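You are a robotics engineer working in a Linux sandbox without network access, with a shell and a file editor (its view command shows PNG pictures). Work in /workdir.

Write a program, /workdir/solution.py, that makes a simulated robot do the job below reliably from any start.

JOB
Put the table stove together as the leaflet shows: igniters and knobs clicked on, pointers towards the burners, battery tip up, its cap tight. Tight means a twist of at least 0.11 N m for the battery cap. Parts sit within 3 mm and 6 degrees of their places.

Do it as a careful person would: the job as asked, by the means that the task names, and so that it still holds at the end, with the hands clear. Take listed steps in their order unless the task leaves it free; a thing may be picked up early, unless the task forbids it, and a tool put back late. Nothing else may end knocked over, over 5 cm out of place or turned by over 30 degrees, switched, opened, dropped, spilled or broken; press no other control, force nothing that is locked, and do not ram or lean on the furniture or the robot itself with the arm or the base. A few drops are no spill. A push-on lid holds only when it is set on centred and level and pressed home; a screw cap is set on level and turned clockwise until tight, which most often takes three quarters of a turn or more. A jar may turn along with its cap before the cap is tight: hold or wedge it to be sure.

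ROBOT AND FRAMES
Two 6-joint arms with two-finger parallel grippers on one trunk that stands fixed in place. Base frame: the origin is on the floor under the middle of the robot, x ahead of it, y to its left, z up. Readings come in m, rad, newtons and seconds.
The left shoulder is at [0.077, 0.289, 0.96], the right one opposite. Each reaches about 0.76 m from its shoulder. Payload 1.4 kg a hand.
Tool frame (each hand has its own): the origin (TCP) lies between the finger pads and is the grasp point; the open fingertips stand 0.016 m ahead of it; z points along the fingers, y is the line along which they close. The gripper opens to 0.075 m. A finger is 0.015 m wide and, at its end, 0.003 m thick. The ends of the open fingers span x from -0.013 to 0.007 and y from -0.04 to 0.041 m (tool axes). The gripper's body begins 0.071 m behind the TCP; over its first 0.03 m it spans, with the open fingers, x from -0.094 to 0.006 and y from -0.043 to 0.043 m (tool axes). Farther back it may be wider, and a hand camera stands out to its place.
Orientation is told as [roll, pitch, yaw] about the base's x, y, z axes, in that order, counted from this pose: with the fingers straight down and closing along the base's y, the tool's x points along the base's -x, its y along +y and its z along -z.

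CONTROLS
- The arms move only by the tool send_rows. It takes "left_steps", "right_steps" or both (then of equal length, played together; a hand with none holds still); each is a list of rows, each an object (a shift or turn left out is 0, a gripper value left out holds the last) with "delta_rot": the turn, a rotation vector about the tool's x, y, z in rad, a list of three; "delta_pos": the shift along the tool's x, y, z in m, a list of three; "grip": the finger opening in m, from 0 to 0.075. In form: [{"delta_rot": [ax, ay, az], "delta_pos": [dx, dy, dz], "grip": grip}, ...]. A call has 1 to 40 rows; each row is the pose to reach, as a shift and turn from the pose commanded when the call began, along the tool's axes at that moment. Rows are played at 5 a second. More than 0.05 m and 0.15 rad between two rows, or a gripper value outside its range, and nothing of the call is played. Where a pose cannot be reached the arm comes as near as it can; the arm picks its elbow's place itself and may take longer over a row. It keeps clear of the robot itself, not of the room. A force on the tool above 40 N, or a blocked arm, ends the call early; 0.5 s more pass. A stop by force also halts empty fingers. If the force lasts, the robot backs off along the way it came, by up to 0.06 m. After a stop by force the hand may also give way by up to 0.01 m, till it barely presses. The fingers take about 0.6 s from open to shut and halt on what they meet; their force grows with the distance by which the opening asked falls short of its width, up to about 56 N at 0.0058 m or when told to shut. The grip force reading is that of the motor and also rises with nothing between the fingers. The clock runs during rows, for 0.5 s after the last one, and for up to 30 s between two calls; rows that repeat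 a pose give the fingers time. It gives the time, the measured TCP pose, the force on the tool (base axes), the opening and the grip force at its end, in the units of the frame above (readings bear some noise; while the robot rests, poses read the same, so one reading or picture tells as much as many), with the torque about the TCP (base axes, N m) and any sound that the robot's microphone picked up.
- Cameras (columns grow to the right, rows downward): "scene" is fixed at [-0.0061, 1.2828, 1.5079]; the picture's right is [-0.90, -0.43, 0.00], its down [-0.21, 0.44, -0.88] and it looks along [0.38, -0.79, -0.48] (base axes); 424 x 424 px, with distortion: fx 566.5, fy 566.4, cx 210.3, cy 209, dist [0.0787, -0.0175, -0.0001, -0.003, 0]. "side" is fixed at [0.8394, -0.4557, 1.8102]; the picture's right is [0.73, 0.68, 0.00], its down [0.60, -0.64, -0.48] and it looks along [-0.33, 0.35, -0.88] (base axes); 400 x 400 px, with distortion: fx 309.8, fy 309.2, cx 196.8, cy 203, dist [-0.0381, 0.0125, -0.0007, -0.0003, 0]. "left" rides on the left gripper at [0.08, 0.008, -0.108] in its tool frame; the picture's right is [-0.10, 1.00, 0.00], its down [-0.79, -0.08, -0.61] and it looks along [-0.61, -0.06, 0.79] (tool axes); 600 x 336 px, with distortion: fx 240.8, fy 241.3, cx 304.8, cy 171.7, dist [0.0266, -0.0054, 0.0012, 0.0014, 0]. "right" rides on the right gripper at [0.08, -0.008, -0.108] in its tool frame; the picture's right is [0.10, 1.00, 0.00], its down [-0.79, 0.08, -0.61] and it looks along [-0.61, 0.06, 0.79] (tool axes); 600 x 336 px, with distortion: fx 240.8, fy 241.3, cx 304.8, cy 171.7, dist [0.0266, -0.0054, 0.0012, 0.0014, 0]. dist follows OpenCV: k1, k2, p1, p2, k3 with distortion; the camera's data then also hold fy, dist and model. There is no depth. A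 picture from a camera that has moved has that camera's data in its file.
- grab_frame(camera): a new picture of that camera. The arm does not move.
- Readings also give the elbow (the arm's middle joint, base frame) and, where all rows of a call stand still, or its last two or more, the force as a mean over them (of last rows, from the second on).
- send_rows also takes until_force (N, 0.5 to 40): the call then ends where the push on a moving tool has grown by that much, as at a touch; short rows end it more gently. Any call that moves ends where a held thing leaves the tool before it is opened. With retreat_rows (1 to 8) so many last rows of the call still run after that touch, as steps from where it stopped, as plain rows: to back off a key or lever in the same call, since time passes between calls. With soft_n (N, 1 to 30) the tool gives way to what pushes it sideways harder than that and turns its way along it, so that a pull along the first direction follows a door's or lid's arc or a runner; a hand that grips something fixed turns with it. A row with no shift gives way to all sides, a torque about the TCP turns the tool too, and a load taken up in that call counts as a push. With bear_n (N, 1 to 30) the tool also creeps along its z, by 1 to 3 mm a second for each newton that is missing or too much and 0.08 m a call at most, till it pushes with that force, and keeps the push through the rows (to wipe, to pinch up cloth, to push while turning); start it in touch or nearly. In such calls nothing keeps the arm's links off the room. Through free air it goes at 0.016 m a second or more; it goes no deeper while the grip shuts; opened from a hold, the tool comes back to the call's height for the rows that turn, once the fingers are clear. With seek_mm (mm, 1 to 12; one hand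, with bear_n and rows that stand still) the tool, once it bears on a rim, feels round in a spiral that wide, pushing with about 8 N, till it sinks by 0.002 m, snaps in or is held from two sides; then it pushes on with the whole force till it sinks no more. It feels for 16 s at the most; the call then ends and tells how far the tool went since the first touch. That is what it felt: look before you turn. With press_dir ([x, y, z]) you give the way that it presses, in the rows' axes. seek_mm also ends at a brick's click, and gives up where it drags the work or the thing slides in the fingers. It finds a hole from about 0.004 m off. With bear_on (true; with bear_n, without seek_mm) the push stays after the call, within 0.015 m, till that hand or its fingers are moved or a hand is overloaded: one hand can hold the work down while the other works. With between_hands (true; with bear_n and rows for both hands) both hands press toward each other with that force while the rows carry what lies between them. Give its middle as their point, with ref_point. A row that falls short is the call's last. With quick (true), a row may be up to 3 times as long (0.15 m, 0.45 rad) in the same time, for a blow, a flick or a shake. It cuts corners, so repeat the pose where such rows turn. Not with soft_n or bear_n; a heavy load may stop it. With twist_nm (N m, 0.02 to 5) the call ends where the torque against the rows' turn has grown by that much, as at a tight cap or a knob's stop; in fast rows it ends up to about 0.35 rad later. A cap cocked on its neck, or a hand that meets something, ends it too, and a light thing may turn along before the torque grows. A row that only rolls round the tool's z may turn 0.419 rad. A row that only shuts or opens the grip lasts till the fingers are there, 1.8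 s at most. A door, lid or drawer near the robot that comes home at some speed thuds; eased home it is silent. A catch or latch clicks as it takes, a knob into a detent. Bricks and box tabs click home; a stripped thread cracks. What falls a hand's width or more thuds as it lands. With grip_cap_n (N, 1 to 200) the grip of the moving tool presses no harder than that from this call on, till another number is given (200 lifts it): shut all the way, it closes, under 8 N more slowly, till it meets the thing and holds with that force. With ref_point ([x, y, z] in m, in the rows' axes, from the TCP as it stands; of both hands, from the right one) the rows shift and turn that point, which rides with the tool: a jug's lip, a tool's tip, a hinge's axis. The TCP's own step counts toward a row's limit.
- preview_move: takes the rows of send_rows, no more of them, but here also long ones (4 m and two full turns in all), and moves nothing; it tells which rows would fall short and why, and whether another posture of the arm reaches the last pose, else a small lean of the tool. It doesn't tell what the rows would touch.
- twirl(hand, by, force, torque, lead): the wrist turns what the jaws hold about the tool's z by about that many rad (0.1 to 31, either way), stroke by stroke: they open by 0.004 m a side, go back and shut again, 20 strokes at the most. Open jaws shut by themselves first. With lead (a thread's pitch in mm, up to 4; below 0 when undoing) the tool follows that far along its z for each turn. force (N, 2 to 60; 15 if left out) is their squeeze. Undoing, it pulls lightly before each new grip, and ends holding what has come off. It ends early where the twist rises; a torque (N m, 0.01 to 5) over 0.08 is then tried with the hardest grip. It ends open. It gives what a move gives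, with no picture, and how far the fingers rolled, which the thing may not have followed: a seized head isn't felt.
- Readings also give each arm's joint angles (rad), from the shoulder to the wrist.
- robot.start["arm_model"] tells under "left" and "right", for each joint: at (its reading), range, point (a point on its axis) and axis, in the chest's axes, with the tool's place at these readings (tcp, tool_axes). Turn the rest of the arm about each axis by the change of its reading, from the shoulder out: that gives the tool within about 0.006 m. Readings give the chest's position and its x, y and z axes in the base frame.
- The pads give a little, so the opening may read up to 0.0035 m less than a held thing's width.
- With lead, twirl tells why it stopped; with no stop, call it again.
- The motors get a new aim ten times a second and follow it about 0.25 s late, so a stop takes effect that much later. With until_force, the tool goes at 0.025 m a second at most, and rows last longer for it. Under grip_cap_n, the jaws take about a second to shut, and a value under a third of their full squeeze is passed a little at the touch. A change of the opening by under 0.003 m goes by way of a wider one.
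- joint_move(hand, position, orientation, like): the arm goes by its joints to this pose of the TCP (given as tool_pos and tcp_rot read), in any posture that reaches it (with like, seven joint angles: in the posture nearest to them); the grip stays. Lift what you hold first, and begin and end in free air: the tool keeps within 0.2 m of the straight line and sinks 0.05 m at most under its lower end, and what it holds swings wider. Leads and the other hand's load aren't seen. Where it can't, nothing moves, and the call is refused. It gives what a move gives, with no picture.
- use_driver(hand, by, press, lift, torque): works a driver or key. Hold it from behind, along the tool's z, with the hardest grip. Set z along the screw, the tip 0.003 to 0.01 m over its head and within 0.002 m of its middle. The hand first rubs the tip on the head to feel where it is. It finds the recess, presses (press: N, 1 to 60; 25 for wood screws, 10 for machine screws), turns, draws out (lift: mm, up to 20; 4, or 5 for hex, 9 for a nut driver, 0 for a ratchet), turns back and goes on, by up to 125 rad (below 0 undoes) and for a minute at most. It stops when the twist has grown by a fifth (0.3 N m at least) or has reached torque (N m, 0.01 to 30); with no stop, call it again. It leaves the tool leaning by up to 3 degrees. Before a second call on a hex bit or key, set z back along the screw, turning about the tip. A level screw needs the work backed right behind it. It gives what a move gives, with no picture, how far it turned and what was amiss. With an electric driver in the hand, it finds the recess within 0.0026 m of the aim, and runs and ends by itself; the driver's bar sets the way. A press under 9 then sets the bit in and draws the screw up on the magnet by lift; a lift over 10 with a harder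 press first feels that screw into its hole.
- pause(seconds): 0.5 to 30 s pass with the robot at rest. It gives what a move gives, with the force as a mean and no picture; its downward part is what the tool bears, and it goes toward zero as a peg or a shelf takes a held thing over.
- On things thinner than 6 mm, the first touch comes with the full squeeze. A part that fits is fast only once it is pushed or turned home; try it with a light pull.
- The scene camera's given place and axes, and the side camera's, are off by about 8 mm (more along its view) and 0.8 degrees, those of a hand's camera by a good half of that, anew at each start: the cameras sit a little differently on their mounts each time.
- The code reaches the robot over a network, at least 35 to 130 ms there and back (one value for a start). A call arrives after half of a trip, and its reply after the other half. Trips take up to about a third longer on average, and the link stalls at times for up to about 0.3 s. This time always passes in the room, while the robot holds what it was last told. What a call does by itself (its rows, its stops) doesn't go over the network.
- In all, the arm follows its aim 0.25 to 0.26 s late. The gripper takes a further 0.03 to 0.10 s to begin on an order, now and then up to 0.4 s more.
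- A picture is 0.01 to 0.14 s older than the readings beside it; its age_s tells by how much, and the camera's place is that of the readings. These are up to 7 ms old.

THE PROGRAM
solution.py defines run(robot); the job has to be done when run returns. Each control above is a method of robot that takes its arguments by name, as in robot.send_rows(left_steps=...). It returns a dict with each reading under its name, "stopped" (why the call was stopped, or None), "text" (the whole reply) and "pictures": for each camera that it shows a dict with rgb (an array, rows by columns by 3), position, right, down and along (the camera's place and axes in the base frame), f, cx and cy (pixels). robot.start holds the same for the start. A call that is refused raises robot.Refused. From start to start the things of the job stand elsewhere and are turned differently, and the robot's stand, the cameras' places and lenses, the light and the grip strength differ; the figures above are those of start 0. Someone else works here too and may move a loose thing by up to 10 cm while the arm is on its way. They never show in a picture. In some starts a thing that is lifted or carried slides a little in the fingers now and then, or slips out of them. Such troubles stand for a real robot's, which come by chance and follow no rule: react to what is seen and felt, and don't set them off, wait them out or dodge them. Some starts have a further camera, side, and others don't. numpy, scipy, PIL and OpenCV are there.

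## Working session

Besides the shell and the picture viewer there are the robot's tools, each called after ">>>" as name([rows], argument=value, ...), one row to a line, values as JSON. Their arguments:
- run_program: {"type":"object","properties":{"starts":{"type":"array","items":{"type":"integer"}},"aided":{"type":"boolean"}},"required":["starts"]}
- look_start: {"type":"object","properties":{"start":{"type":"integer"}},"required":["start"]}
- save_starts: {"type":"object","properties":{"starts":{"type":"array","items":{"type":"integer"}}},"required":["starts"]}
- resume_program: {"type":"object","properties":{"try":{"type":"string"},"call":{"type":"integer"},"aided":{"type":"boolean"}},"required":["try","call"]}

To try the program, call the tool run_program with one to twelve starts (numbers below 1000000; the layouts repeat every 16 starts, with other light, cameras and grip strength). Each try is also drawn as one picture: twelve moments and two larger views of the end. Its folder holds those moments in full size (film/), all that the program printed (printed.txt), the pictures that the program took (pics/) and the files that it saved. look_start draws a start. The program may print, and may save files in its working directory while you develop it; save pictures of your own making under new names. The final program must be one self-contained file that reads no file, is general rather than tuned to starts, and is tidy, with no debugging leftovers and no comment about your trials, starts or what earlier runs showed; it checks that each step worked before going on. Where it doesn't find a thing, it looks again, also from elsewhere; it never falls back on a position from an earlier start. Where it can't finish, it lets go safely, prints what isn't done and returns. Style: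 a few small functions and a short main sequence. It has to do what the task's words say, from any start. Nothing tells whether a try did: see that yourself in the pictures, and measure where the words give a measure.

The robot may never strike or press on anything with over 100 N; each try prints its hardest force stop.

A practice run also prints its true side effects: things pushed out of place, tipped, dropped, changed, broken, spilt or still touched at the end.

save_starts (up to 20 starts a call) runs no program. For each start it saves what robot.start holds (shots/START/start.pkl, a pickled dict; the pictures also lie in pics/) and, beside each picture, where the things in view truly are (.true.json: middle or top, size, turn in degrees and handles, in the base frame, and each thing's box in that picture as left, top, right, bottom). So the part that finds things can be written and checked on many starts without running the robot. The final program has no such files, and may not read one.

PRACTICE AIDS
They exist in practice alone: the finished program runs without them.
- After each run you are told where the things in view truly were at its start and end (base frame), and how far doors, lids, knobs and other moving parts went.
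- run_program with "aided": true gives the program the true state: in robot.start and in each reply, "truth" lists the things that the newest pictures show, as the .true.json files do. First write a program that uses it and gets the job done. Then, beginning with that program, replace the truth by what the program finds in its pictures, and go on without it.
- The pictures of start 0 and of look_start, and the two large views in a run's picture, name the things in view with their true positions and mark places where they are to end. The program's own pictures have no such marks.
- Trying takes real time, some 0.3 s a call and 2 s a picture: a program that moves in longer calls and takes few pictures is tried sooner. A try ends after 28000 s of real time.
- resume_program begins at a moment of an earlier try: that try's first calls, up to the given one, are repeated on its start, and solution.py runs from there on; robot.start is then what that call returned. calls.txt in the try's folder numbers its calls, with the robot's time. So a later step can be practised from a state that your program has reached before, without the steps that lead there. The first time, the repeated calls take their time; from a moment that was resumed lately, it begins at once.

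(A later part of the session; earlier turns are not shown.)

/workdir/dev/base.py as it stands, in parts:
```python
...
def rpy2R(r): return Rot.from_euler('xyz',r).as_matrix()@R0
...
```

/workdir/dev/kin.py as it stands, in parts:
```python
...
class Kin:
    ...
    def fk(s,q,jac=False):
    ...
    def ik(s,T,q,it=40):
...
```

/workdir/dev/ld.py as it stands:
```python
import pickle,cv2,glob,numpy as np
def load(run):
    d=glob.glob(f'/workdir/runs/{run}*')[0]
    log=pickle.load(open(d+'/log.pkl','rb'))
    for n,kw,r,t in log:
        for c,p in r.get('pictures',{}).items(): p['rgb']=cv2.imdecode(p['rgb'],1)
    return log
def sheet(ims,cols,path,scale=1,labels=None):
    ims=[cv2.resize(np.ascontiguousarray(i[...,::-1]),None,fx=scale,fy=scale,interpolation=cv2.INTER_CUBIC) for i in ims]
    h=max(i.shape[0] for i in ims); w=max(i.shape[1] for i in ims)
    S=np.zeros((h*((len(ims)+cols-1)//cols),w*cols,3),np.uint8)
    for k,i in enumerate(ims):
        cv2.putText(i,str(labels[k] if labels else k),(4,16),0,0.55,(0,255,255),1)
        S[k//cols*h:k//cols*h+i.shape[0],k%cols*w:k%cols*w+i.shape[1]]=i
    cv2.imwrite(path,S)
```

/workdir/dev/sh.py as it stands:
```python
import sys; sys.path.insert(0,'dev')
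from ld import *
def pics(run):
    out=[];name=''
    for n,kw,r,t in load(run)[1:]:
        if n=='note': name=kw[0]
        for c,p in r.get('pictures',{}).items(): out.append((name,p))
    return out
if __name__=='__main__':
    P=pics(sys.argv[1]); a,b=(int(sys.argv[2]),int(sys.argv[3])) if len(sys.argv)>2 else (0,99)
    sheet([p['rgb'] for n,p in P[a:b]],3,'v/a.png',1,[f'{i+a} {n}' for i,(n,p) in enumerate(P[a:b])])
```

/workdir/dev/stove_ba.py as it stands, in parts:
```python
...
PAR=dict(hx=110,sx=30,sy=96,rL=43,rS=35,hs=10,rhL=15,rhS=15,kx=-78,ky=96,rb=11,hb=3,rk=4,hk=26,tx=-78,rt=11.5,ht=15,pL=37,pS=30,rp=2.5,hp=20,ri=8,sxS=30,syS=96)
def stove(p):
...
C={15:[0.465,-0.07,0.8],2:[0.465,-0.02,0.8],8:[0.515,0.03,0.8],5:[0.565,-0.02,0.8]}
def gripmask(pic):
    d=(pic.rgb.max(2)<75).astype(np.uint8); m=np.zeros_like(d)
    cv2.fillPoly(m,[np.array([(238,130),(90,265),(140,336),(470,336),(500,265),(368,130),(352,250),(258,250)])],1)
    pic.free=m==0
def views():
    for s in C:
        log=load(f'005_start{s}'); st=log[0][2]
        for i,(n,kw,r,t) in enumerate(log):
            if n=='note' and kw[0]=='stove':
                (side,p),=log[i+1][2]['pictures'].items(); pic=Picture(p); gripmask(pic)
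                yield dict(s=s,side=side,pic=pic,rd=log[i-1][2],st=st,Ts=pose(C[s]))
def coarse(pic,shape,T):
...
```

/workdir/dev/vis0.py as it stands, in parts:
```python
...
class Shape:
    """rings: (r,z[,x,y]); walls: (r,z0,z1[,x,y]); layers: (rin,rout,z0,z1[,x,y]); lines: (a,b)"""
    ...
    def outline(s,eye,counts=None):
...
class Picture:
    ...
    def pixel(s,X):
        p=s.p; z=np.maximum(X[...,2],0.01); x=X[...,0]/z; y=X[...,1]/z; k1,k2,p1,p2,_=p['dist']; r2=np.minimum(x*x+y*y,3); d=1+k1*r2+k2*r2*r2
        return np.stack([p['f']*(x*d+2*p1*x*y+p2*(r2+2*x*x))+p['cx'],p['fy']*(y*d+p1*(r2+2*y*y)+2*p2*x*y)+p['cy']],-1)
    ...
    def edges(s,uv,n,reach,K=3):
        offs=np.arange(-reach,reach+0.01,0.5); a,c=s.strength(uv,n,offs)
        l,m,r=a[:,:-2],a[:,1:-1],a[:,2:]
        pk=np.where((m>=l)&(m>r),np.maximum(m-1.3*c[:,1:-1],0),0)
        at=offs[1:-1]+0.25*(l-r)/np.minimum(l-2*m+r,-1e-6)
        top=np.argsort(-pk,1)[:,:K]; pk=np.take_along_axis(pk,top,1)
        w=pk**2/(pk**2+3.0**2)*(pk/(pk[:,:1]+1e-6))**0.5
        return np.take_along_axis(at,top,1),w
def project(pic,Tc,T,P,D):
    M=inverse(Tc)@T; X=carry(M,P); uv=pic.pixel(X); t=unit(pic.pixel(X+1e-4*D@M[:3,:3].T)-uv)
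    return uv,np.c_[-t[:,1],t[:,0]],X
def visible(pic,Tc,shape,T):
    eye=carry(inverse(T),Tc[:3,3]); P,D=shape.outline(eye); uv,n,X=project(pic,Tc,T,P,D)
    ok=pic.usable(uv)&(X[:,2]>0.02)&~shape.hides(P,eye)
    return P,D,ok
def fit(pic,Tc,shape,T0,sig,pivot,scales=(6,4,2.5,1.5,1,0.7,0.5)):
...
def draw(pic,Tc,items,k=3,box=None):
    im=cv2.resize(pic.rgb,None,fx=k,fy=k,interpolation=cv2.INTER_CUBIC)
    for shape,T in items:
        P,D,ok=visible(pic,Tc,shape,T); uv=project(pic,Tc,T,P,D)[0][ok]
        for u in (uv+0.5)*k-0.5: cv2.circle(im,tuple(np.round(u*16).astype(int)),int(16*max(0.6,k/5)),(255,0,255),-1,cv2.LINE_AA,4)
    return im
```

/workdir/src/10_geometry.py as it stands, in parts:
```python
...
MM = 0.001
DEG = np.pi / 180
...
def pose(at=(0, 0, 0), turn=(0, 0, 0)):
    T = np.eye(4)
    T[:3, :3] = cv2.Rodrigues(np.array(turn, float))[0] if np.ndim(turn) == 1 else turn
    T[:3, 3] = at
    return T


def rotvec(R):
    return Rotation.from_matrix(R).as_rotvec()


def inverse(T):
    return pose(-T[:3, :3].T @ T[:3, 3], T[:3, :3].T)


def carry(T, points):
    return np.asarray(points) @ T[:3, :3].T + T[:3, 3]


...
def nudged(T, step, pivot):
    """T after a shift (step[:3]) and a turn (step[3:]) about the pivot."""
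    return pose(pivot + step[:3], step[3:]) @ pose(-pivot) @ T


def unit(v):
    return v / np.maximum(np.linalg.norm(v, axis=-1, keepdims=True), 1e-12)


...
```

View /workdir/v/a.png

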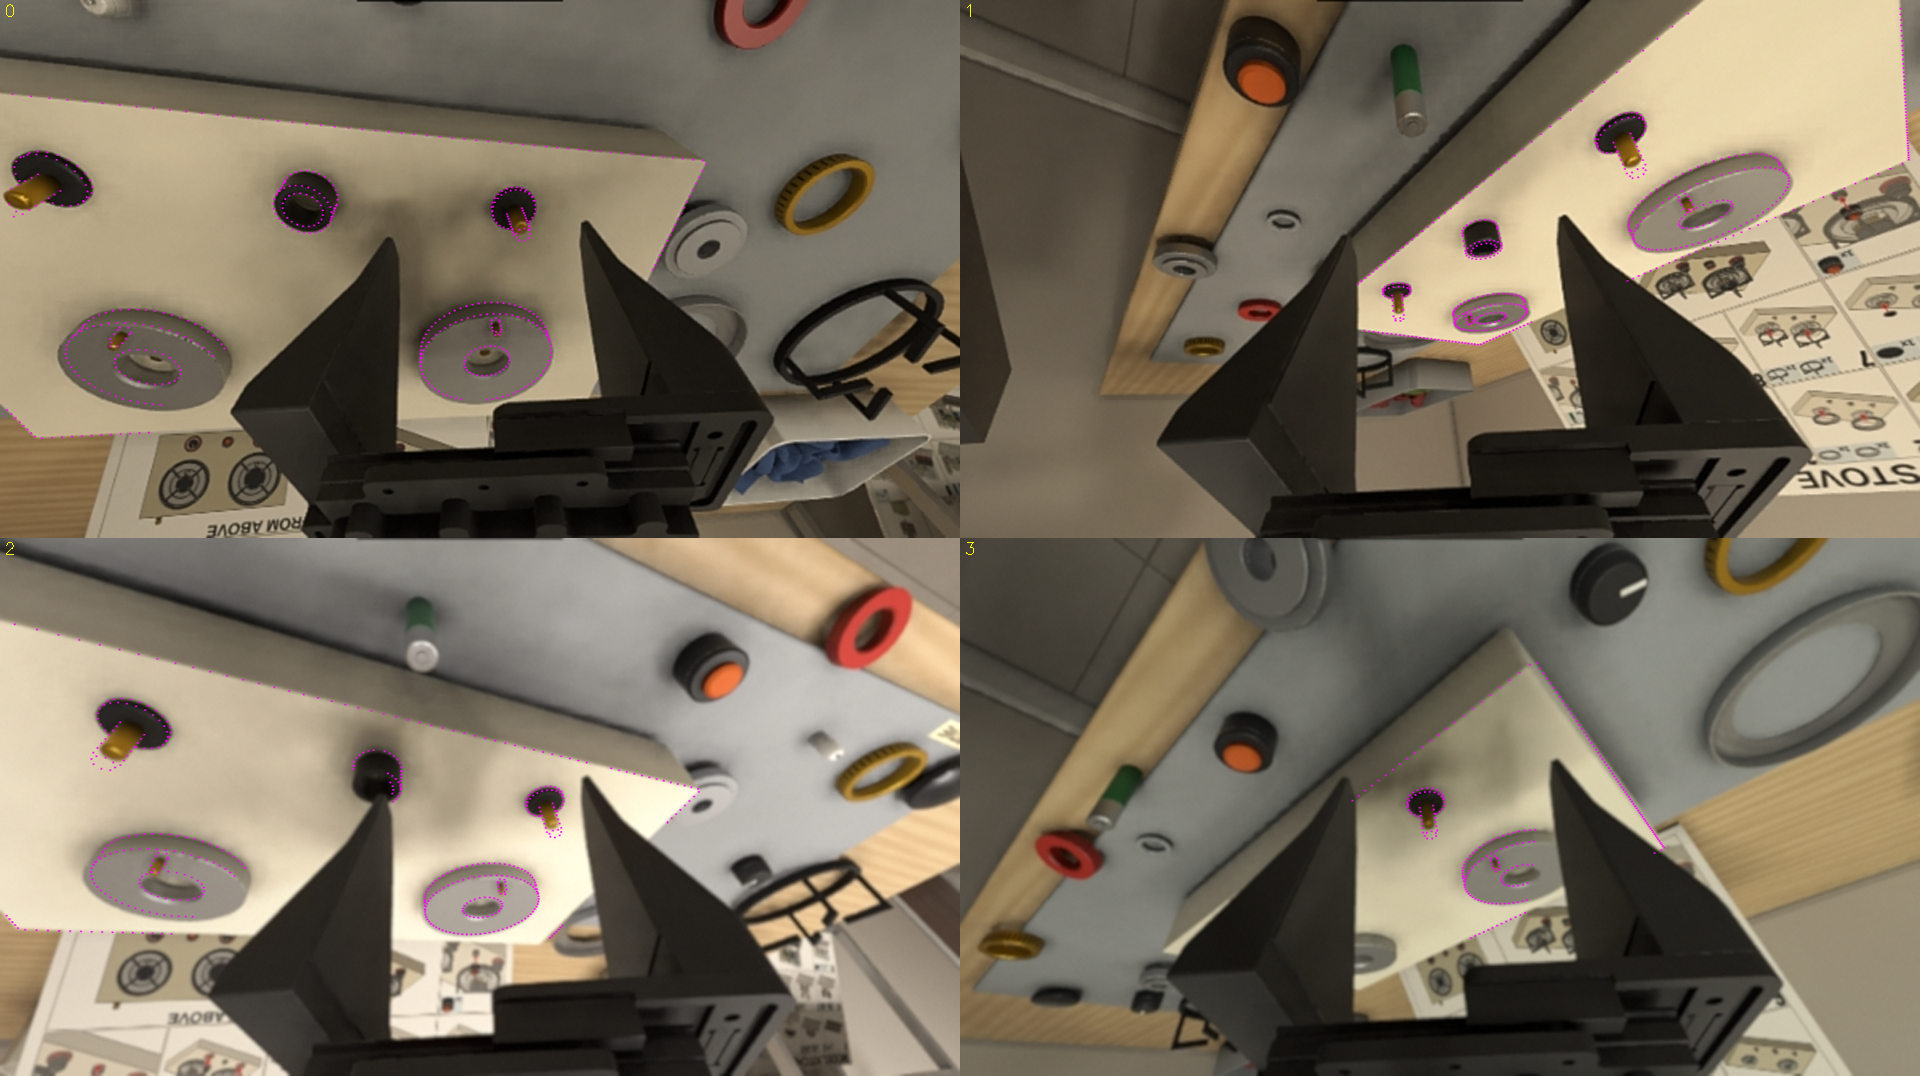

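```bash
cd /workdir && cat > dev/ba.py <<'EOF'
from vis0 import *
def bundle(build,par,V,free,scales=(2.5,1.5,1.5,1,1,0.7,0.7,0.5,0.5),psig=2.0):
    """V: dicts with pic,Tc,T,T0,sig,pivot. refines par[free] and v['T']"""
    par=dict(par); p0=np.array([par[k] for k in free],float)
    for sc in scales:
        sh=build(par); shs=[build({**par,k:par[k]+0.05}) for k in free]
        cur=np.array([par[k] for k in free],float)
        A=np.eye(len(free))/psig**2; b=(p0-cur)/psig**2; res={}
        for v in V:
            pic,Tc=v['pic'],v['Tc']
            v['T'],v['q'],v['n'],_=fit(pic,Tc,sh,v['T'],v['sig'],v['pivot'],(sc,sc)); T=v['T']
            eye=carry(inverse(T),Tc[:3,3]); P,D,ok=visible(pic,Tc,sh,T); ids=sh.ids[ok]
            if ok.sum()<8: continue
            uv,n,X=project(pic,Tc,T,P[ok],D[ok]); at,w=pic.edges(uv,n,max(2.5*sc,2.5))
            Ti=inverse(Tc); G=np.stack([((pic.pixel(X+1e-4*Ti[:3,i])-uv)*n).sum(1)/1e-4 for i in range(3)],1)
            J=np.c_[G,np.cross(carry(T,P[ok])-v['pivot'],G)]
            Jp=np.stack([((project(pic,Tc,T,s2.outline(eye,sh.cnt)[0][ok],D[ok])[0]-uv)*n).sum(1)/0.05 for s2 in shs],1)
            k=w*np.exp(-0.5*(at/sc)**2); k/=k.sum(1,keepdims=True)+0.15; W=k.sum(1); y=(k*at).sum(1)
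            Hc=np.linalg.inv((J.T*W)@J+np.diag(0.5/v['sig']**2)); B=(Jp.T*W)@J
            A+=(Jp.T*W)@Jp-B@Hc@B.T; b+=Jp.T@y-B@Hc@(J.T@y)
            for i in np.unique(ids): res.setdefault(i,[]).append((W[ids==i].sum(),(ids==i).sum(),y[ids==i].sum()))
        d=np.linalg.solve(A,b)*1.4
        for k,x in zip(free,d): par[k]+=x
    print({k:round(float(par[k]),2) for k in free}); print('q',np.mean([v['q'] for v in V]).round(3))
    print('contour support/offset',{int(i):(round(float(np.sum(r,0)[0]/np.sum(r,0)[1]),2),round(float(np.sum(r,0)[2]/(np.sum(r,0)[0]+1e-6)),2)) for i,r in sorted(res.items())})
    return par
EOF
cat > dev/t.py <<'EOF'
import sys; sys.path.insert(0,'dev')
from stove_ba import *; from ba import *
V=list(views())
for v,(T,q) in zip(V,pickle.load(open('dev/stove_fits.pkl','rb'))): v.update(T=T,Tc=v['pic'].T,sig=np.r_[[0.01]*3,[0.06]*3],pivot=v['pic'].T[:3,3])
PAR.update(rS=38,hk=21,hp=20,sy=95,syS=95,ky=95,pS=29,pL=36)
par=bundle(stove,PAR,V[::2],list(PAR))
sh=stove(par)
for v in V: v['T'],v['q'],v['n'],v['cov']=fit(v['pic'],v['Tc'],sh,v['T'],v['sig'],v['pivot'])
pickle.dump((par,[(v['T'],v['q'],v['cov']) for v in V]),open('dev/stove_fits2.pkl','wb'))
print(np.sort([v['q'] for v in V])[::8])
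from sh import pics
out=[]
for n,p in [pics('004_start47')[i] for i in (1,3,5,11)]:
    pic=Picture(p); gripmask(pic); T=coarse(pic,sh,pose([0.465,-0.07,0.8]))[0]; out.append(draw(pic,pic.T,[(sh,T)],4)[:560,700:2300])
sheet(out,1,'v/a.png',0.8)
EOF
time python3 dev/t.py
```

```text
{'hx': 109.78, 'sx': 31.38, 'sy': 95.81, 'rL': 44.25, 'rS': 37.24, 'hs': 11.36, 'rhL': 14.17, 'rhS': 14.77, 'kx': -77.27, 'ky': 95.89, 'rb': 11.61, 'hb': 0.94, 'rk': 4.05, 'hk': 19.23, 'tx': -77.39, 'rt': 11.3, 'ht': 13.17, 'pL': 36.98, 'pS': 29.99, 'rp': 2.09, 'hp': 19.87, 'ri': 11.36, 'sxS': 31.44, 'syS': 95.91}
q 0.781
contour support/offset {0: (0.76, 0.01), 1: (0.8, -0.04), 2: (0.52, -0.1), 3: (0.61, -0.38), 4: (0.46, 0.23), 5: (0.71, 0.0), 6: (0.82, -0.01), 7: (0.56, -0.06), 8: (0.69, -0.33), 9: (0.46, 0.3), 10: (0.75, 0.16), 11: (0.75, -0.18), 12: (0.63, 0.12), 13: (0.73, 0.17), 14: (0.74, -0.12), 15: (0.62, 0.16), 16: (0.71, 0.03), 17: (0.83, -0.07), 18: (0.72, -0.01), 19: (0.8, -0.01), 20: (0.82, 0.02), 21: (0.82, -0.02), 22: (0.83, 0.06), 23: (0.78, -0.11), 24: (0.71, 0.24), 25: (0.78, 0.09), 26: (0.8, 0.03), 27: (0.8, 0.0), 28: (0.73, 0.16), 29: (0.84, -0.02), 30: (0.83, 0.04), 31: (0.49, 0.13), 32: (0.48, -0.2), 33: (0.51, 0.13), 34: (0.49, 0.0), 35: (0.85, 0.08), 36: (0.84, -0.05)}
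[0.43 0.66 0.68 0.71 0.73 0.74 0.75 0.76 0.77 0.78 0.78 0.79 0.8  0.81 0.81 0.82 0.83 0.84 0.86 0.87]
real	0m42.743s
user	0m41.518s
sys	0m1.286s
```

View /workdir/v/a.png

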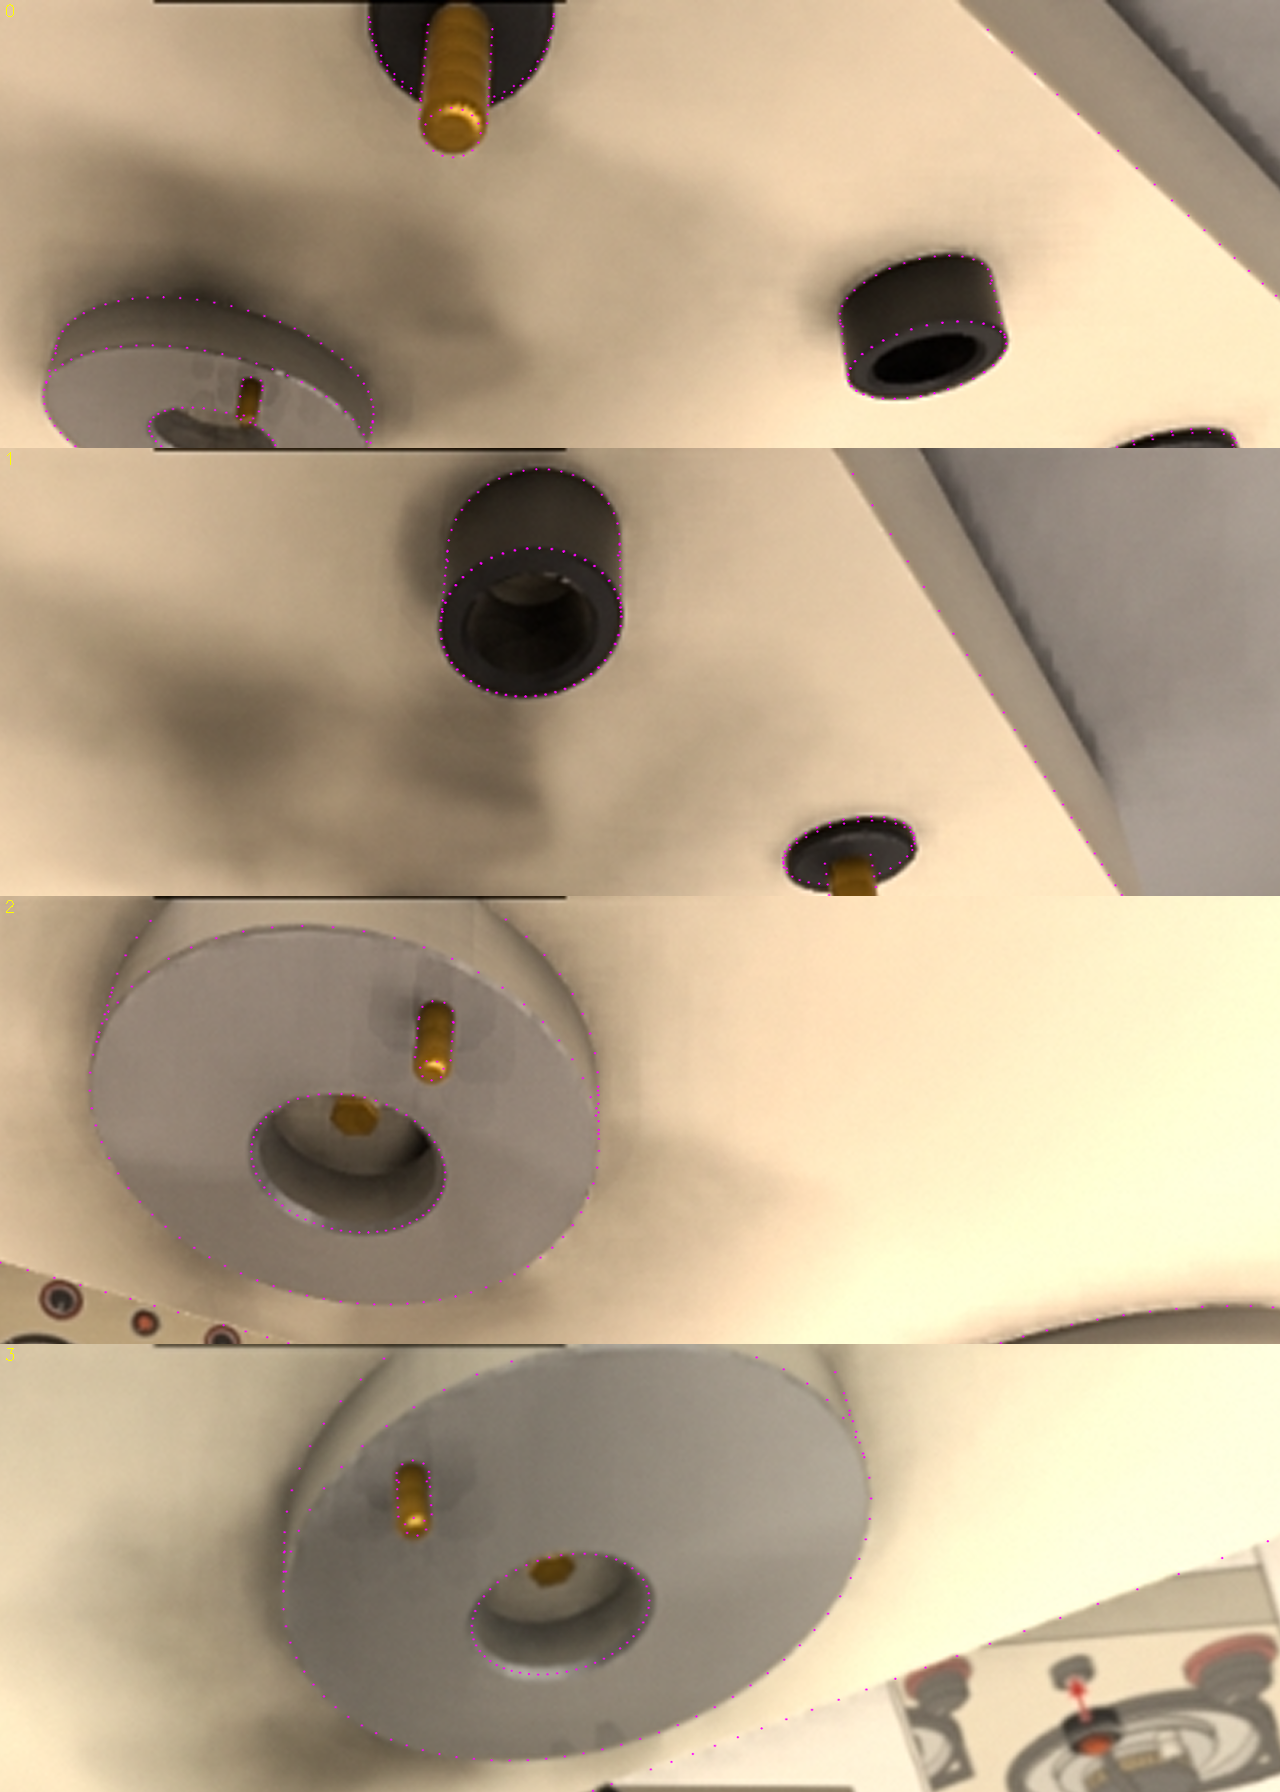

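```bash
cd /workdir && cat > dev/calib0.py <<'EOF'
import sys; sys.path.insert(0,'dev')
from stove_ba import *; from kin import Kin
from scipy.optimize import least_squares
import os
if not os.path.exists('dev/cal_data.pkl'):
    V=list(views()); par,F=pickle.load(open('dev/stove_fits2.pkl','rb')); D=[]
    for v,(T,q,cov) in zip(V,F):
        side=v['side']; rd=v['rd']
        D.append(dict(s=v['s'],side=side,q=np.array(rd[side+'_joint angles']),tool=pose(rd[side+'_tool_pos'],rpy2R(rd[side+'_tcp_rot'])),cam=v['pic'].T,rel=inverse(T)@v['pic'].T,score=q,cov=cov,st={k:v['st'][k] for k in('arm_model','chest position')},f=rd[side+'_ft_force'],m=rd[side+'_moment']))
    pickle.dump(D,open('dev/cal_data.pkl','wb'))
D=pickle.load(open('dev/cal_data.pkl','rb'))
def grav(k,q):
    # gravity torque with point masses at elbow, wrist and hand
    T,J=k.fk(q,True); A=J[3:].T; M=np.eye(4); pts=[]
    for a,p,d in zip(k.ax,k.pt,q-k.q0):
        pts.append(carry(M,p)); R=pose(turn=a*d); R[:3,3]=p-R[:3,:3]@p; M=M@R
    mass=[(1,(pts[1]+pts[2])/2,0.6),(1,pts[2],0.6),(2,(pts[2]+pts[3])/2,0.4),(2,pts[3],0.4),(3,pts[4],0.4),(5,carry(T,[-0.043,0,-0.1]),0.8)]
    return np.array([sum(m*9.81*np.cross(c-pts[j],-UP)@A[j] for l,c,m in mass if l>=j) for j in range(6)])
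if __name__=='__main__':
  for s in C:
    for side in ('left','right'):
        d=[x for x in D if x['s']==s and x['side']==side and x['score']>0.6]; k=Kin(d[0]['st'],side)
        Ts=pose(np.array(C[s])+[0,0,0.006]); Q=[k.ik(x['tool'],x['q'][k.use])[0] for x in d]; G=[grav(k,q) for q in Q]
        M0=inverse(d[0]['tool'])@d[0]['cam']; Fs=[np.c_[x['f'],x['m']].T.ravel()@k.fk(q,True)[1] for x,q in zip(d,Q)]
        def res(p,prior=True):
            out=[]
            for x,q,g,f in zip(d,Q,G,Fs):
                T=k.fk(q+p[:6]+p[12:18]*g+p[18:24]*np.tanh(f/[.3,.6,.6,.2,.2,.1]))@pose(p[6:9],p[9:12])@M0; E=Ts@x['rel']
                out.append(np.r_[(E[:3,3]-T[:3,3])/0.001,rotvec(E[:3,:3]@T[:3,:3].T)/0.004])
            return np.r_[np.ravel(out),p/sg] if prior else np.array(out)*np.r_[[1]*3,[.004/DEG]*3]
        print(s,side,len(d),'raw rms',np.sqrt((res(np.zeros(24),False)**2).mean(0)))
        for name,g,b in (('off',1e-6,1e-6),('+sag',0.01,1e-6),('+lash',0.01,0.01)):
            sg=np.r_[[0.04]*6,[0.005]*3,[0.008]*3,[g]*6,[b]*6]
            p=least_squares(res,np.zeros(24),x_scale=sg,loss='soft_l1').x
            print('  ',name,np.sqrt((res(p,False)**2).mean(0)),*((( p[:6]/DEG).round(1),(p[6:9]*1e3).round(1),(p[12:18]*1e3).round(1),(p[18:]*1e3).round(1)) if name=='+lash' else ()))
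EOF
time python3 dev/calib0.py
```

```text
15 left 17 raw rms [3.75 8.08 8.77 0.65 0.87 0.51]
   off [1.46 2.02 1.56 0.28 0.4  0.25]
   +sag [1.5  1.97 1.57 0.26 0.39 0.25]
   +lash [1.43 1.8  1.64 0.25 0.36 0.22] [-0.6 -0.1 -1.   0.1 -0.2 -0.2] [  4.1   0.1 -11.8] [-0.   0.4  5.5  6.9  6.2  0. ] [ 2.3  1.3 -4.3  3.   3.6 -2.1]
15 right 20 raw rms [7.13 8.2  6.93 1.89 2.92 0.78]
   off [1.6  3.17 4.86 0.24 0.34 0.22]
   +sag [1.66 3.35 3.04 0.36 0.37 0.22]
   +lash [1.61 3.31 2.84 0.34 0.34 0.2 ] [-1.1  5.  -6.   3.9  0.1 -1.9] [ 3.2 -0.5 -8. ] [ -0.   -3.6  10.4 -22.9  -2.7   0. ] [ 2.3 -0.9 -2.1  1.7 -2.9 -0.4]
2 left 20 raw rms [2.89 2.18 2.57 1.79 1.12 1.28]
   off [1.79 2.14 2.17 0.18 0.48 0.18]
   +sag [1.71 2.09 1.9  0.19 0.53 0.17]
   +lash [1.62 2.09 1.88 0.17 0.5  0.16] [ 0.   1.7 -0.3  1.3  1.7  1. ] [-4.9  1.1 -1.9] [ 0.  -0.9 -1.3  2.6  0.6 -0. ] [ 1.5  2.8 -7.8  7.1  0.9 -0.1]
2 right 20 raw rms [7.7  4.76 3.46 1.56 2.15 0.55]
   off [1.   0.81 1.16 0.16 0.23 0.17]
   +sag [1.04 0.81 1.16 0.15 0.2  0.17]
   +lash [1.02 0.8  0.74 0.13 0.21 0.17] [ 0.6 -0.2  0.5 -0.5  2.   0.7] [ 8.  -4.5 -2.2] [ 0.   0.7 -1.8  8.8 -1.7  0.1] [ 0.5 -3.3  0.4  1.  -1.1  0.1]
8 left 20 raw rms [5.92 4.54 2.06 2.13 0.4  1.39]
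   off [0.96 0.84 0.71 0.14 0.17 0.15]
   +sag [0.96 0.78 0.63 0.12 0.15 0.15]
   +lash [0.98 0.8  0.57 0.11 0.14 0.14] [ 0.4  0.8 -1.   0.3  2.   1.3] [ 7.   1.6 -2.5] [-0.  -0.5  2.2  6.2  2.7  0. ] [ 0.7  0.2 -1.4  0.6  1.6  0.5]
8 right 20 raw rms [15.37 10.88  9.2   2.19  3.06  3.89]
   off [1.01 1.85 1.98 0.22 0.17 0.19]
   +sag [0.96 1.78 1.22 0.16 0.23 0.19]
   +lash [1.03 1.45 1.2  0.17 0.23 0.14] [ 1.  -3.3  2.5 -3.4  0.7  4.5] [10.9 -0.1  5.1] [-0.   3.2 -3.8 16.5  4.9 -0.1] [ 2.6 -1.   0.7 -0.3  0.2  1.5]
5 left 19 raw rms [3.9  4.16 2.7  1.9  3.05 1.92]
   off [1.03 2.76 3.42 0.27 0.46 0.14]
   +sag [0.91 2.77 2.88 0.27 0.5  0.14]
   +lash [0.84 2.66 2.71 0.25 0.51 0.15] [-1.   3.2 -5.8  3.8 -0.2  0.8] [-4.2  0.4 -1.9] [-0.  -1.9 12.6  0.1 14.5 -0.1] [ 0.6  1.5 -4.8  4.1  2.4  0. ]
5 right 20 raw rms [8.69 8.34 2.25 0.66 1.85 2.17]
   off [1.4  1.52 1.76 0.14 0.25 0.2 ]
   +sag [1.35 1.51 1.34 0.14 0.29 0.2 ]
   +lash [1.25 1.27 1.29 0.14 0.28 0.16] [-1.   2.6 -0.3  1.4 -1.6 -2.9] [-3.1 -2.5 -4.4] [ 0.  -1.7 -4.9  5.2  0.   0. ] [ 3.2  0.1 -2.   1.2 -0.2  0.4]
real	0m22.916s
user	0m22.067s
sys	0m0.948s
```

```bash
cd /workdir && cat > dev/calib1.py <<'EOF'
from calib0 import *
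import copy
for s in C:
    for side in ('left','right'):
        d=[x for x in D if x['s']==s and x['side']==side and x['score']>0.6]; k=Kin(d[0]['st'],side)
        Ts=pose(np.array(C[s])+[0,0,0.006]); Q=[k.ik(x['tool'],x['q'][k.use])[0] for x in d]; G=[grav(k,q) for q in Q]
        M0=inverse(d[0]['tool'])@d[0]['cam']
        def model(p,q,g):
            k2=copy.copy(k); k2.pt=k.pt.copy(); k2.T0=k.T0.copy()
            for j in (1,2,3):
                u=unit(k.pt[j+1]-k.pt[j])*p[24+j-1]; k2.pt[j+1:]+=u; k2.T0[:3,3]+=u
            return nudged(k2.fk(q+p[:6]+p[12:18]*g+p[27:33]*(q-[0,.5,1.3,1,1.57,0])),p[18:24],k.pt[0])@pose(p[6:9],p[9:12])@M0
        B=[model(np.zeros(33),q,g) for q,g in zip(Q,G)]
        def err(T,E): return np.r_[(E[:3,3]-T[:3,3])/0.001,rotvec(E[:3,:3]@T[:3,:3].T)/0.004]
        def res(p): return np.ravel([err(model(p,q,g),Ts@x['rel']) for x,q,g in zip(d,Q,G)])
        p=np.zeros(33); e=1e-5
        J=np.stack([(res(p)-res(p+e*v))/e for v in np.eye(33)],1)
        print(s,side)
        for name,g,b,l,gain in (('off',0,0,0,0),('base',0,1,0,0),('link',0,0,1,0),('gain',0,0,0,1),('all',1,1,1,1)):
            sg=np.r_[[0.04]*6,[0.005]*3,[0.008]*3,[0.01*g]*6,[0.005*b]*3,[0.01*b]*3,[0.003*l]*3,[0.01*gain]*6]+1e-7; p=np.zeros(33)
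            for it in range(4):
                r=res(p); w=1/(1+r*r/4); p+=np.linalg.solve((J.T*w)@J+np.diag(1/sg**2),(J.T*w)@r-p/sg**2)
            r=res(p).reshape(-1,6)*np.r_[[1]*3,[.004/DEG]*3]
            print('  ',name,np.sqrt((r**2).mean(0)),*(((p[:6]/DEG).round(1),(p[12:18]*1e3).round(0),(p[18:27]*1e3).round(0),(p[27:]*1e3).round(0)) if name=='all' else ()))
EOF
cd dev && sed -i "s#sys.path.insert(0,'dev')#sys.path.insert(0,'/workdir/dev')#" *.py && cd .. && time python3 dev/calib1.py
```

```text
15 left
   off [1.48 1.98 1.57 0.28 0.41 0.25]
   base [0.82 1.38 1.42 0.26 0.39 0.26]
   link [0.86 1.92 1.36 0.27 0.39 0.25]
   gain [1.37 1.54 1.64 0.27 0.43 0.27]
   all [0.77 1.24 1.25 0.25 0.31 0.26] [-0.4 -2.7  1.8  0.4 -0.6 -0.1] [ 0.  0.  3. 12.  3. -0.] [ 6. -4. -0.  8. -3.  0.  0.  1.  2.] [-5.  9. -8. -9. -6. -0.]
15 right
   off [2.13 3.06 4.69 0.25 0.35 0.22]
   base [0.88 0.75 1.14 0.17 0.26 0.21]
   link [0.89 2.11 1.14 0.22 0.32 0.22]
   gain [1.6  2.33 2.36 0.41 0.4  0.18]
   all [0.73 0.75 0.92 0.13 0.2  0.17] [ 0.1 -0.9  0.8  3.8 -0.1 -1. ] [ 0.  2. -2. 10.  4. -0.] [13. -0.  1.  0. -4.  0. -0.  3.  3.] [-12.   1.   2.  -8.  -7.  -2.]
2 left
   off [1.7  2.15 2.17 0.19 0.52 0.18]
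   base [1.18 1.66 1.69 0.17 0.47 0.14]
   link [1.33 2.04 1.74 0.18 0.48 0.18]
   gain [1.52 1.94 1.85 0.21 0.62 0.19]
   all [1.18 1.71 1.5  0.15 0.36 0.12] [ 0.2 -0.3  2.1  1.1  1.3  1.3] [ 0. -1. -3. 15.  1.  0.] [ 8. -0. -1.  3. -6. -0.  1.  2.  1.] [ 3. 10. -7. -3. -2. -1.]
2 right
   off [1.   0.81 1.17 0.16 0.23 0.17]
   base [0.94 0.85 1.15 0.15 0.22 0.17]
   link [0.96 0.81 1.17 0.16 0.23 0.17]
   gain [0.98 0.76 1.16 0.15 0.21 0.17]
   all [0.9  0.74 1.15 0.13 0.19 0.16] [ 0.6 -0.3 -0.3 -0.3  2.   0.6] [0. 1. 2. 4. 1. 0.] [-2. -2.  1.  4. -6.  1.  0.  2.  2.] [ 1. -2. -2. -6. -1.  2.]
8 left
   off [0.96 0.84 0.71 0.14 0.17 0.15]
   base [0.85 0.63 0.49 0.1  0.18 0.17]
   link [0.83 0.75 0.7  0.13 0.17 0.15]
   gain [0.89 0.79 0.61 0.12 0.15 0.15]
   all [0.75 0.65 0.44 0.07 0.13 0.16] [ 0.4 -0.1 -0.4  0.7  1.5  1.3] [0. 1. 1. 4. 3. 0.] [  1.   1.  -1.   4. -11.  -0.   1.   1.   1.] [-3.  1.  2. -4. -6. -1.]
8 right
   off [1.01 1.87 1.97 0.22 0.17 0.19]
   base [0.58 0.62 0.77 0.13 0.15 0.18]
   link [0.74 1.66 1.07 0.22 0.16 0.19]
   gain [0.85 1.65 1.2  0.16 0.22 0.17]
   all [0.57 0.63 0.73 0.12 0.14 0.16] [-0.1 -0.1 -0.3 -3.1  0.6  3.7] [ 0.  2. -2.  2.  2.  0.] [-14.  -1.  -1.  -0. -12.  -0.  -1.  -1.  -1.] [ 5.  0.  5. -2. -3. -4.]
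5 left
   off [1.13 2.64 3.36 0.29 0.47 0.14]
   base [0.78 1.43 2.71 0.24 0.43 0.14]
   link [0.82 1.93 2.72 0.23 0.47 0.14]
   gain [1.05 2.18 2.93 0.27 0.53 0.19]
   all [0.68 1.3  2.58 0.17 0.41 0.14] [-0.6 -0.5 -1.3  3.1  0.2  1.1] [ 0. -0.  6. 13.  4.  0.] [ 8. -3. -2.  2.  4.  1. -3.  4. -1.] [-3.  4. -9. -1. -7. -1.]
5 right
   off [1.48 1.5  1.71 0.14 0.25 0.2 ]
   base [0.76 1.23 1.31 0.14 0.23 0.17]
   link [0.94 1.42 1.36 0.13 0.25 0.2 ]
   gain [1.13 1.2  1.48 0.13 0.29 0.21]
   all [0.76 1.21 1.2  0.13 0.23 0.16] [-0.5  0.4  1.3  1.3 -2.  -2.5] [ 0. -1. -4.  4.  0.  0.] [ 6. -2.  1. -9. -0. -1.  0.  1.  2.] [-5.  2. -6. -5. -1. -1.]
real	0m3.395s
user	0m3.519s
sys	0m0.064s
```

```bash
cd /workdir
cat > dev/fing.py <<'EOF'
import sys; sys.path.insert(0,'/workdir/dev')
from ld import *; from ba import *; from base import rpy2R
np.set_printoptions(linewidth=200,suppress=True,precision=1)
ZO=[15,8,0,-8,-18,-30,-42,-49]
PAR=dict(xf=2,xg=2,zt=16,**{f't{i}':t for i,t in enumerate([3,4.3,6.2,8.5,13,17.5,22.3,24.3])},**{f'b{i}':t for i,t in enumerate([-6,-15,-25,-34,-44])},**{f'i{i}':t for i,t in enumerate([0,0,0,.5,1.5])})
ZI=[15,9,0,-9,-19]
class Fingers(Shape):
    def __init__(s,p): s.p=p; s.set(0.075)
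    def set(s,gap):
        p=s.p; L=[]; g=gap*500
        for sg in (-1,1):
            o=[(p['xf']+(p['xg']-p['xf'])*(15-z)/64,sg*(g+p[f't{i}']),z) for i,z in enumerate(ZO)]
            n=[(p[f'b{i}'],sg*(g+p[f'i{i}']),z) for i,z in enumerate(ZI)]
            L+=list(zip(o,o[1:]))+list(zip(n,n[1:]))+[((p['xf'],sg*(g+.8),p['zt']),(p['xf'],sg*(g+2.2),p['zt']))]
        Shape.__init__(s,lines=L)
V=[]
def add(p,rd,side,key):
    pic=Picture(p); tool=pose(rd[side+'_tool_pos'],rpy2R(rd[side+'_tcp_rot'])); Tc=inverse(tool)@pic.T
    V.append(dict(pic=pic,Tc=Tc,T=np.eye(4),sig=np.r_[[0.005]*3,[0.008]*3],pivot=Tc[:3,3],key=key,side=side))
for s in range(16):
    st=pickle.load(open(f'shots/{s}/start.pkl','rb'))
    for side in ('left','right'): add(st['pictures'][side],st,side,s)
sh=Fingers(PAR)
def coarse(v,sh):
    pic=v['pic']; dark=cv2.GaussianBlur(np.log(pic.rgb.max(2)+10.0),(0,0),1.0)
    P,D,ok=visible(pic,v['Tc'],sh,np.eye(4)); g=np.arange(-14,14.1,1.0)*MM; S=np.stack(np.meshgrid(g,g[4:-4],g),-1).reshape(-1,3)
    P=P[::3]; out=np.sign(P[:,1])*np.where(abs(P[:,1])>0.0395,1,-1); sc=0
    for d,w in ((0.0015,1),(-0.0015,-1)):
        u=np.round(pic.pixel(carry(inverse(v['Tc']),P+out[:,None]*[0,d,0]+S[:,None]))).astype(int); sc=sc+w*dark[np.clip(u[...,1],0,335),np.clip(u[...,0],0,599)].mean(1)
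    return pose(S[np.argmax(sc)])
for v in V: v['T']=fit(v['pic'],v['Tc'],sh,coarse(v,sh),v['sig'],v['pivot'],(2.5,1.5,1))[0]
par=bundle(Fingers,PAR,V,[k for k in PAR if k not in('xf','zt')],scales=(1.5,1,1,.7,.7,.5,.5))
sh=Fingers(par); E=[]
for v in V:
    T,q,n,cov=fit(v['pic'],v['Tc'],sh,pose(carry(v['T'],v['pivot'])-v['pivot']),v['sig'],v['pivot'],(2.5,1.5,1,.7,.5)); v['T']=T
    Tc=inverse(T)@v['Tc']; E.append(np.r_[(Tc[:3,3]-v['Tc'][:3,3])*1e3,rotvec(T[:3,:3].T)/DEG,q*10,Tc[:3,3]*1e3,np.sqrt(np.diag(cov))[:3]*1e3])
E=np.array(E); print(E[:12]); print('mean',E.mean(0),'std',E.std(0)); print(E[::2].mean(0),E[1::2].mean(0))
sheet([draw(v['pic'],v['Tc'],[(sh,v['T'])],3)[330:900,200:1600] for v in V[:8:3]],1,'v/a.png',0.8)
EOF
time python3 dev/fing.py
```

```text
{'xg': -1.19, 't0': 1.3, 't1': 2.91, 't2': 4.67, 't3': 6.67, 't4': 11.57, 't5': 17.42, 't6': 23.23, 't7': 24.08, 'b0': -7.56, 'b1': -14.88, 'b2': -23.12, 'b3': -32.13, 'b4': -42.12, 'i0': -1.92, 'i1': -1.58, 'i2': -1.33, 'i3': -0.53, 'i4': 0.29}
q 0.818
contour support/offset {0: (0.8, -0.01), 1: (0.76, 0.02), 2: (0.75, -0.01), 3: (0.72, 0.01), 4: (0.74, -0.01), 5: (0.74, -0.02), 6: (0.55, 0.04), 7: (0.82, 0.02), 8: (0.85, -0.04), 9: (0.85, 0.03), 10: (0.85, 0.0), 11: (0.13, 0.23), 12: (0.73, 0.03), 13: (0.76, 0.02), 14: (0.73, 0.04), 15: (0.73, -0.02), 16: (0.73, -0.01), 17: (0.73, -0.0), 18: (0.51, 0.0), 19: (0.82, -0.01), 20: (0.84, -0.0), 21: (0.85, -0.05), 22: (0.84, 0.01), 23: (0.15, -0.05)}
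[[  -8.7   -0.2   10.8   -0.    -0.8    0.1    9.    72.2    7.2  -97.1    0.2    0.9    0.3]
 [ -13.3    5.5   16.5   -0.2   -0.2    0.     8.9   66.    -1.7  -92.1    0.2    0.8    0.3]
 [  -9.4   -2.9    9.    -0.    -0.5    0.2    8.7   70.2    6.5  -99.     0.2    0.9    0.3]
 [  -8.3    3.5   19.6   -0.3   -0.5    0.1    9.2   71.4   -5.2  -89.2    0.2    0.8    0.3]
 [  -9.3   -0.1   10.8    0.3   -1.     0.1    8.8   71.2    5.8  -97.2    0.3    0.9    0.3]
 [   0.7   -5.7    9.    -0.3   -0.9   -0.2    9.2   80.6  -12.4  -99.7    0.3    0.9    0.4]
 [  -7.5    1.5   10.3    0.    -0.2   -0.1    9.3   72.6   10.9  -97.6    0.3    0.8    0.3]
 [  -6.1    0.3    6.1   -0.9   -0.7    0.2    8.7   73.3   -8.8 -102.8    0.3    0.9    0.3]
 [  -3.5    3.8    3.7    0.5   -0.4   -0.1    8.6   75.2   10.8 -104.1    0.3    0.9    0.4]
 [  -4.7   -0.3    5.5   -0.5   -0.6   -0.     8.7   75.9   -8.  -102.8    0.3    0.9    0.4]
 [  -6.8   -2.     7.8   -0.    -0.5    0.     8.9   73.8    6.9 -100.2    0.3    0.9    0.3]
 [ -10.5   -2.8    7.9   -0.3   -0.1   -0.1    9.2   68.7  -11.1 -100.6    0.3    0.9    0.3]]
mean [  -5.6   -0.2    7.6   -0.    -0.5   -0.     8.6   74.3   -0.3 -100.6    0.3    0.9    0.4] std [3.7 3.3 4.3 0.4 0.3 0.2 1.2 3.6 9.4 4.2 0.1 0.1 0.1]
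[  -6.     1.     6.7    0.3   -0.5    0.     9.    73.8    8.7 -101.1    0.3    0.9    0.3] [  -5.2   -1.4    8.5   -0.3   -0.5   -0.     8.3   74.7   -9.2 -100.1    0.3    0.9    0.4]
real	0m8.534s
user	0m7.838s
sys	0m0.774s
```

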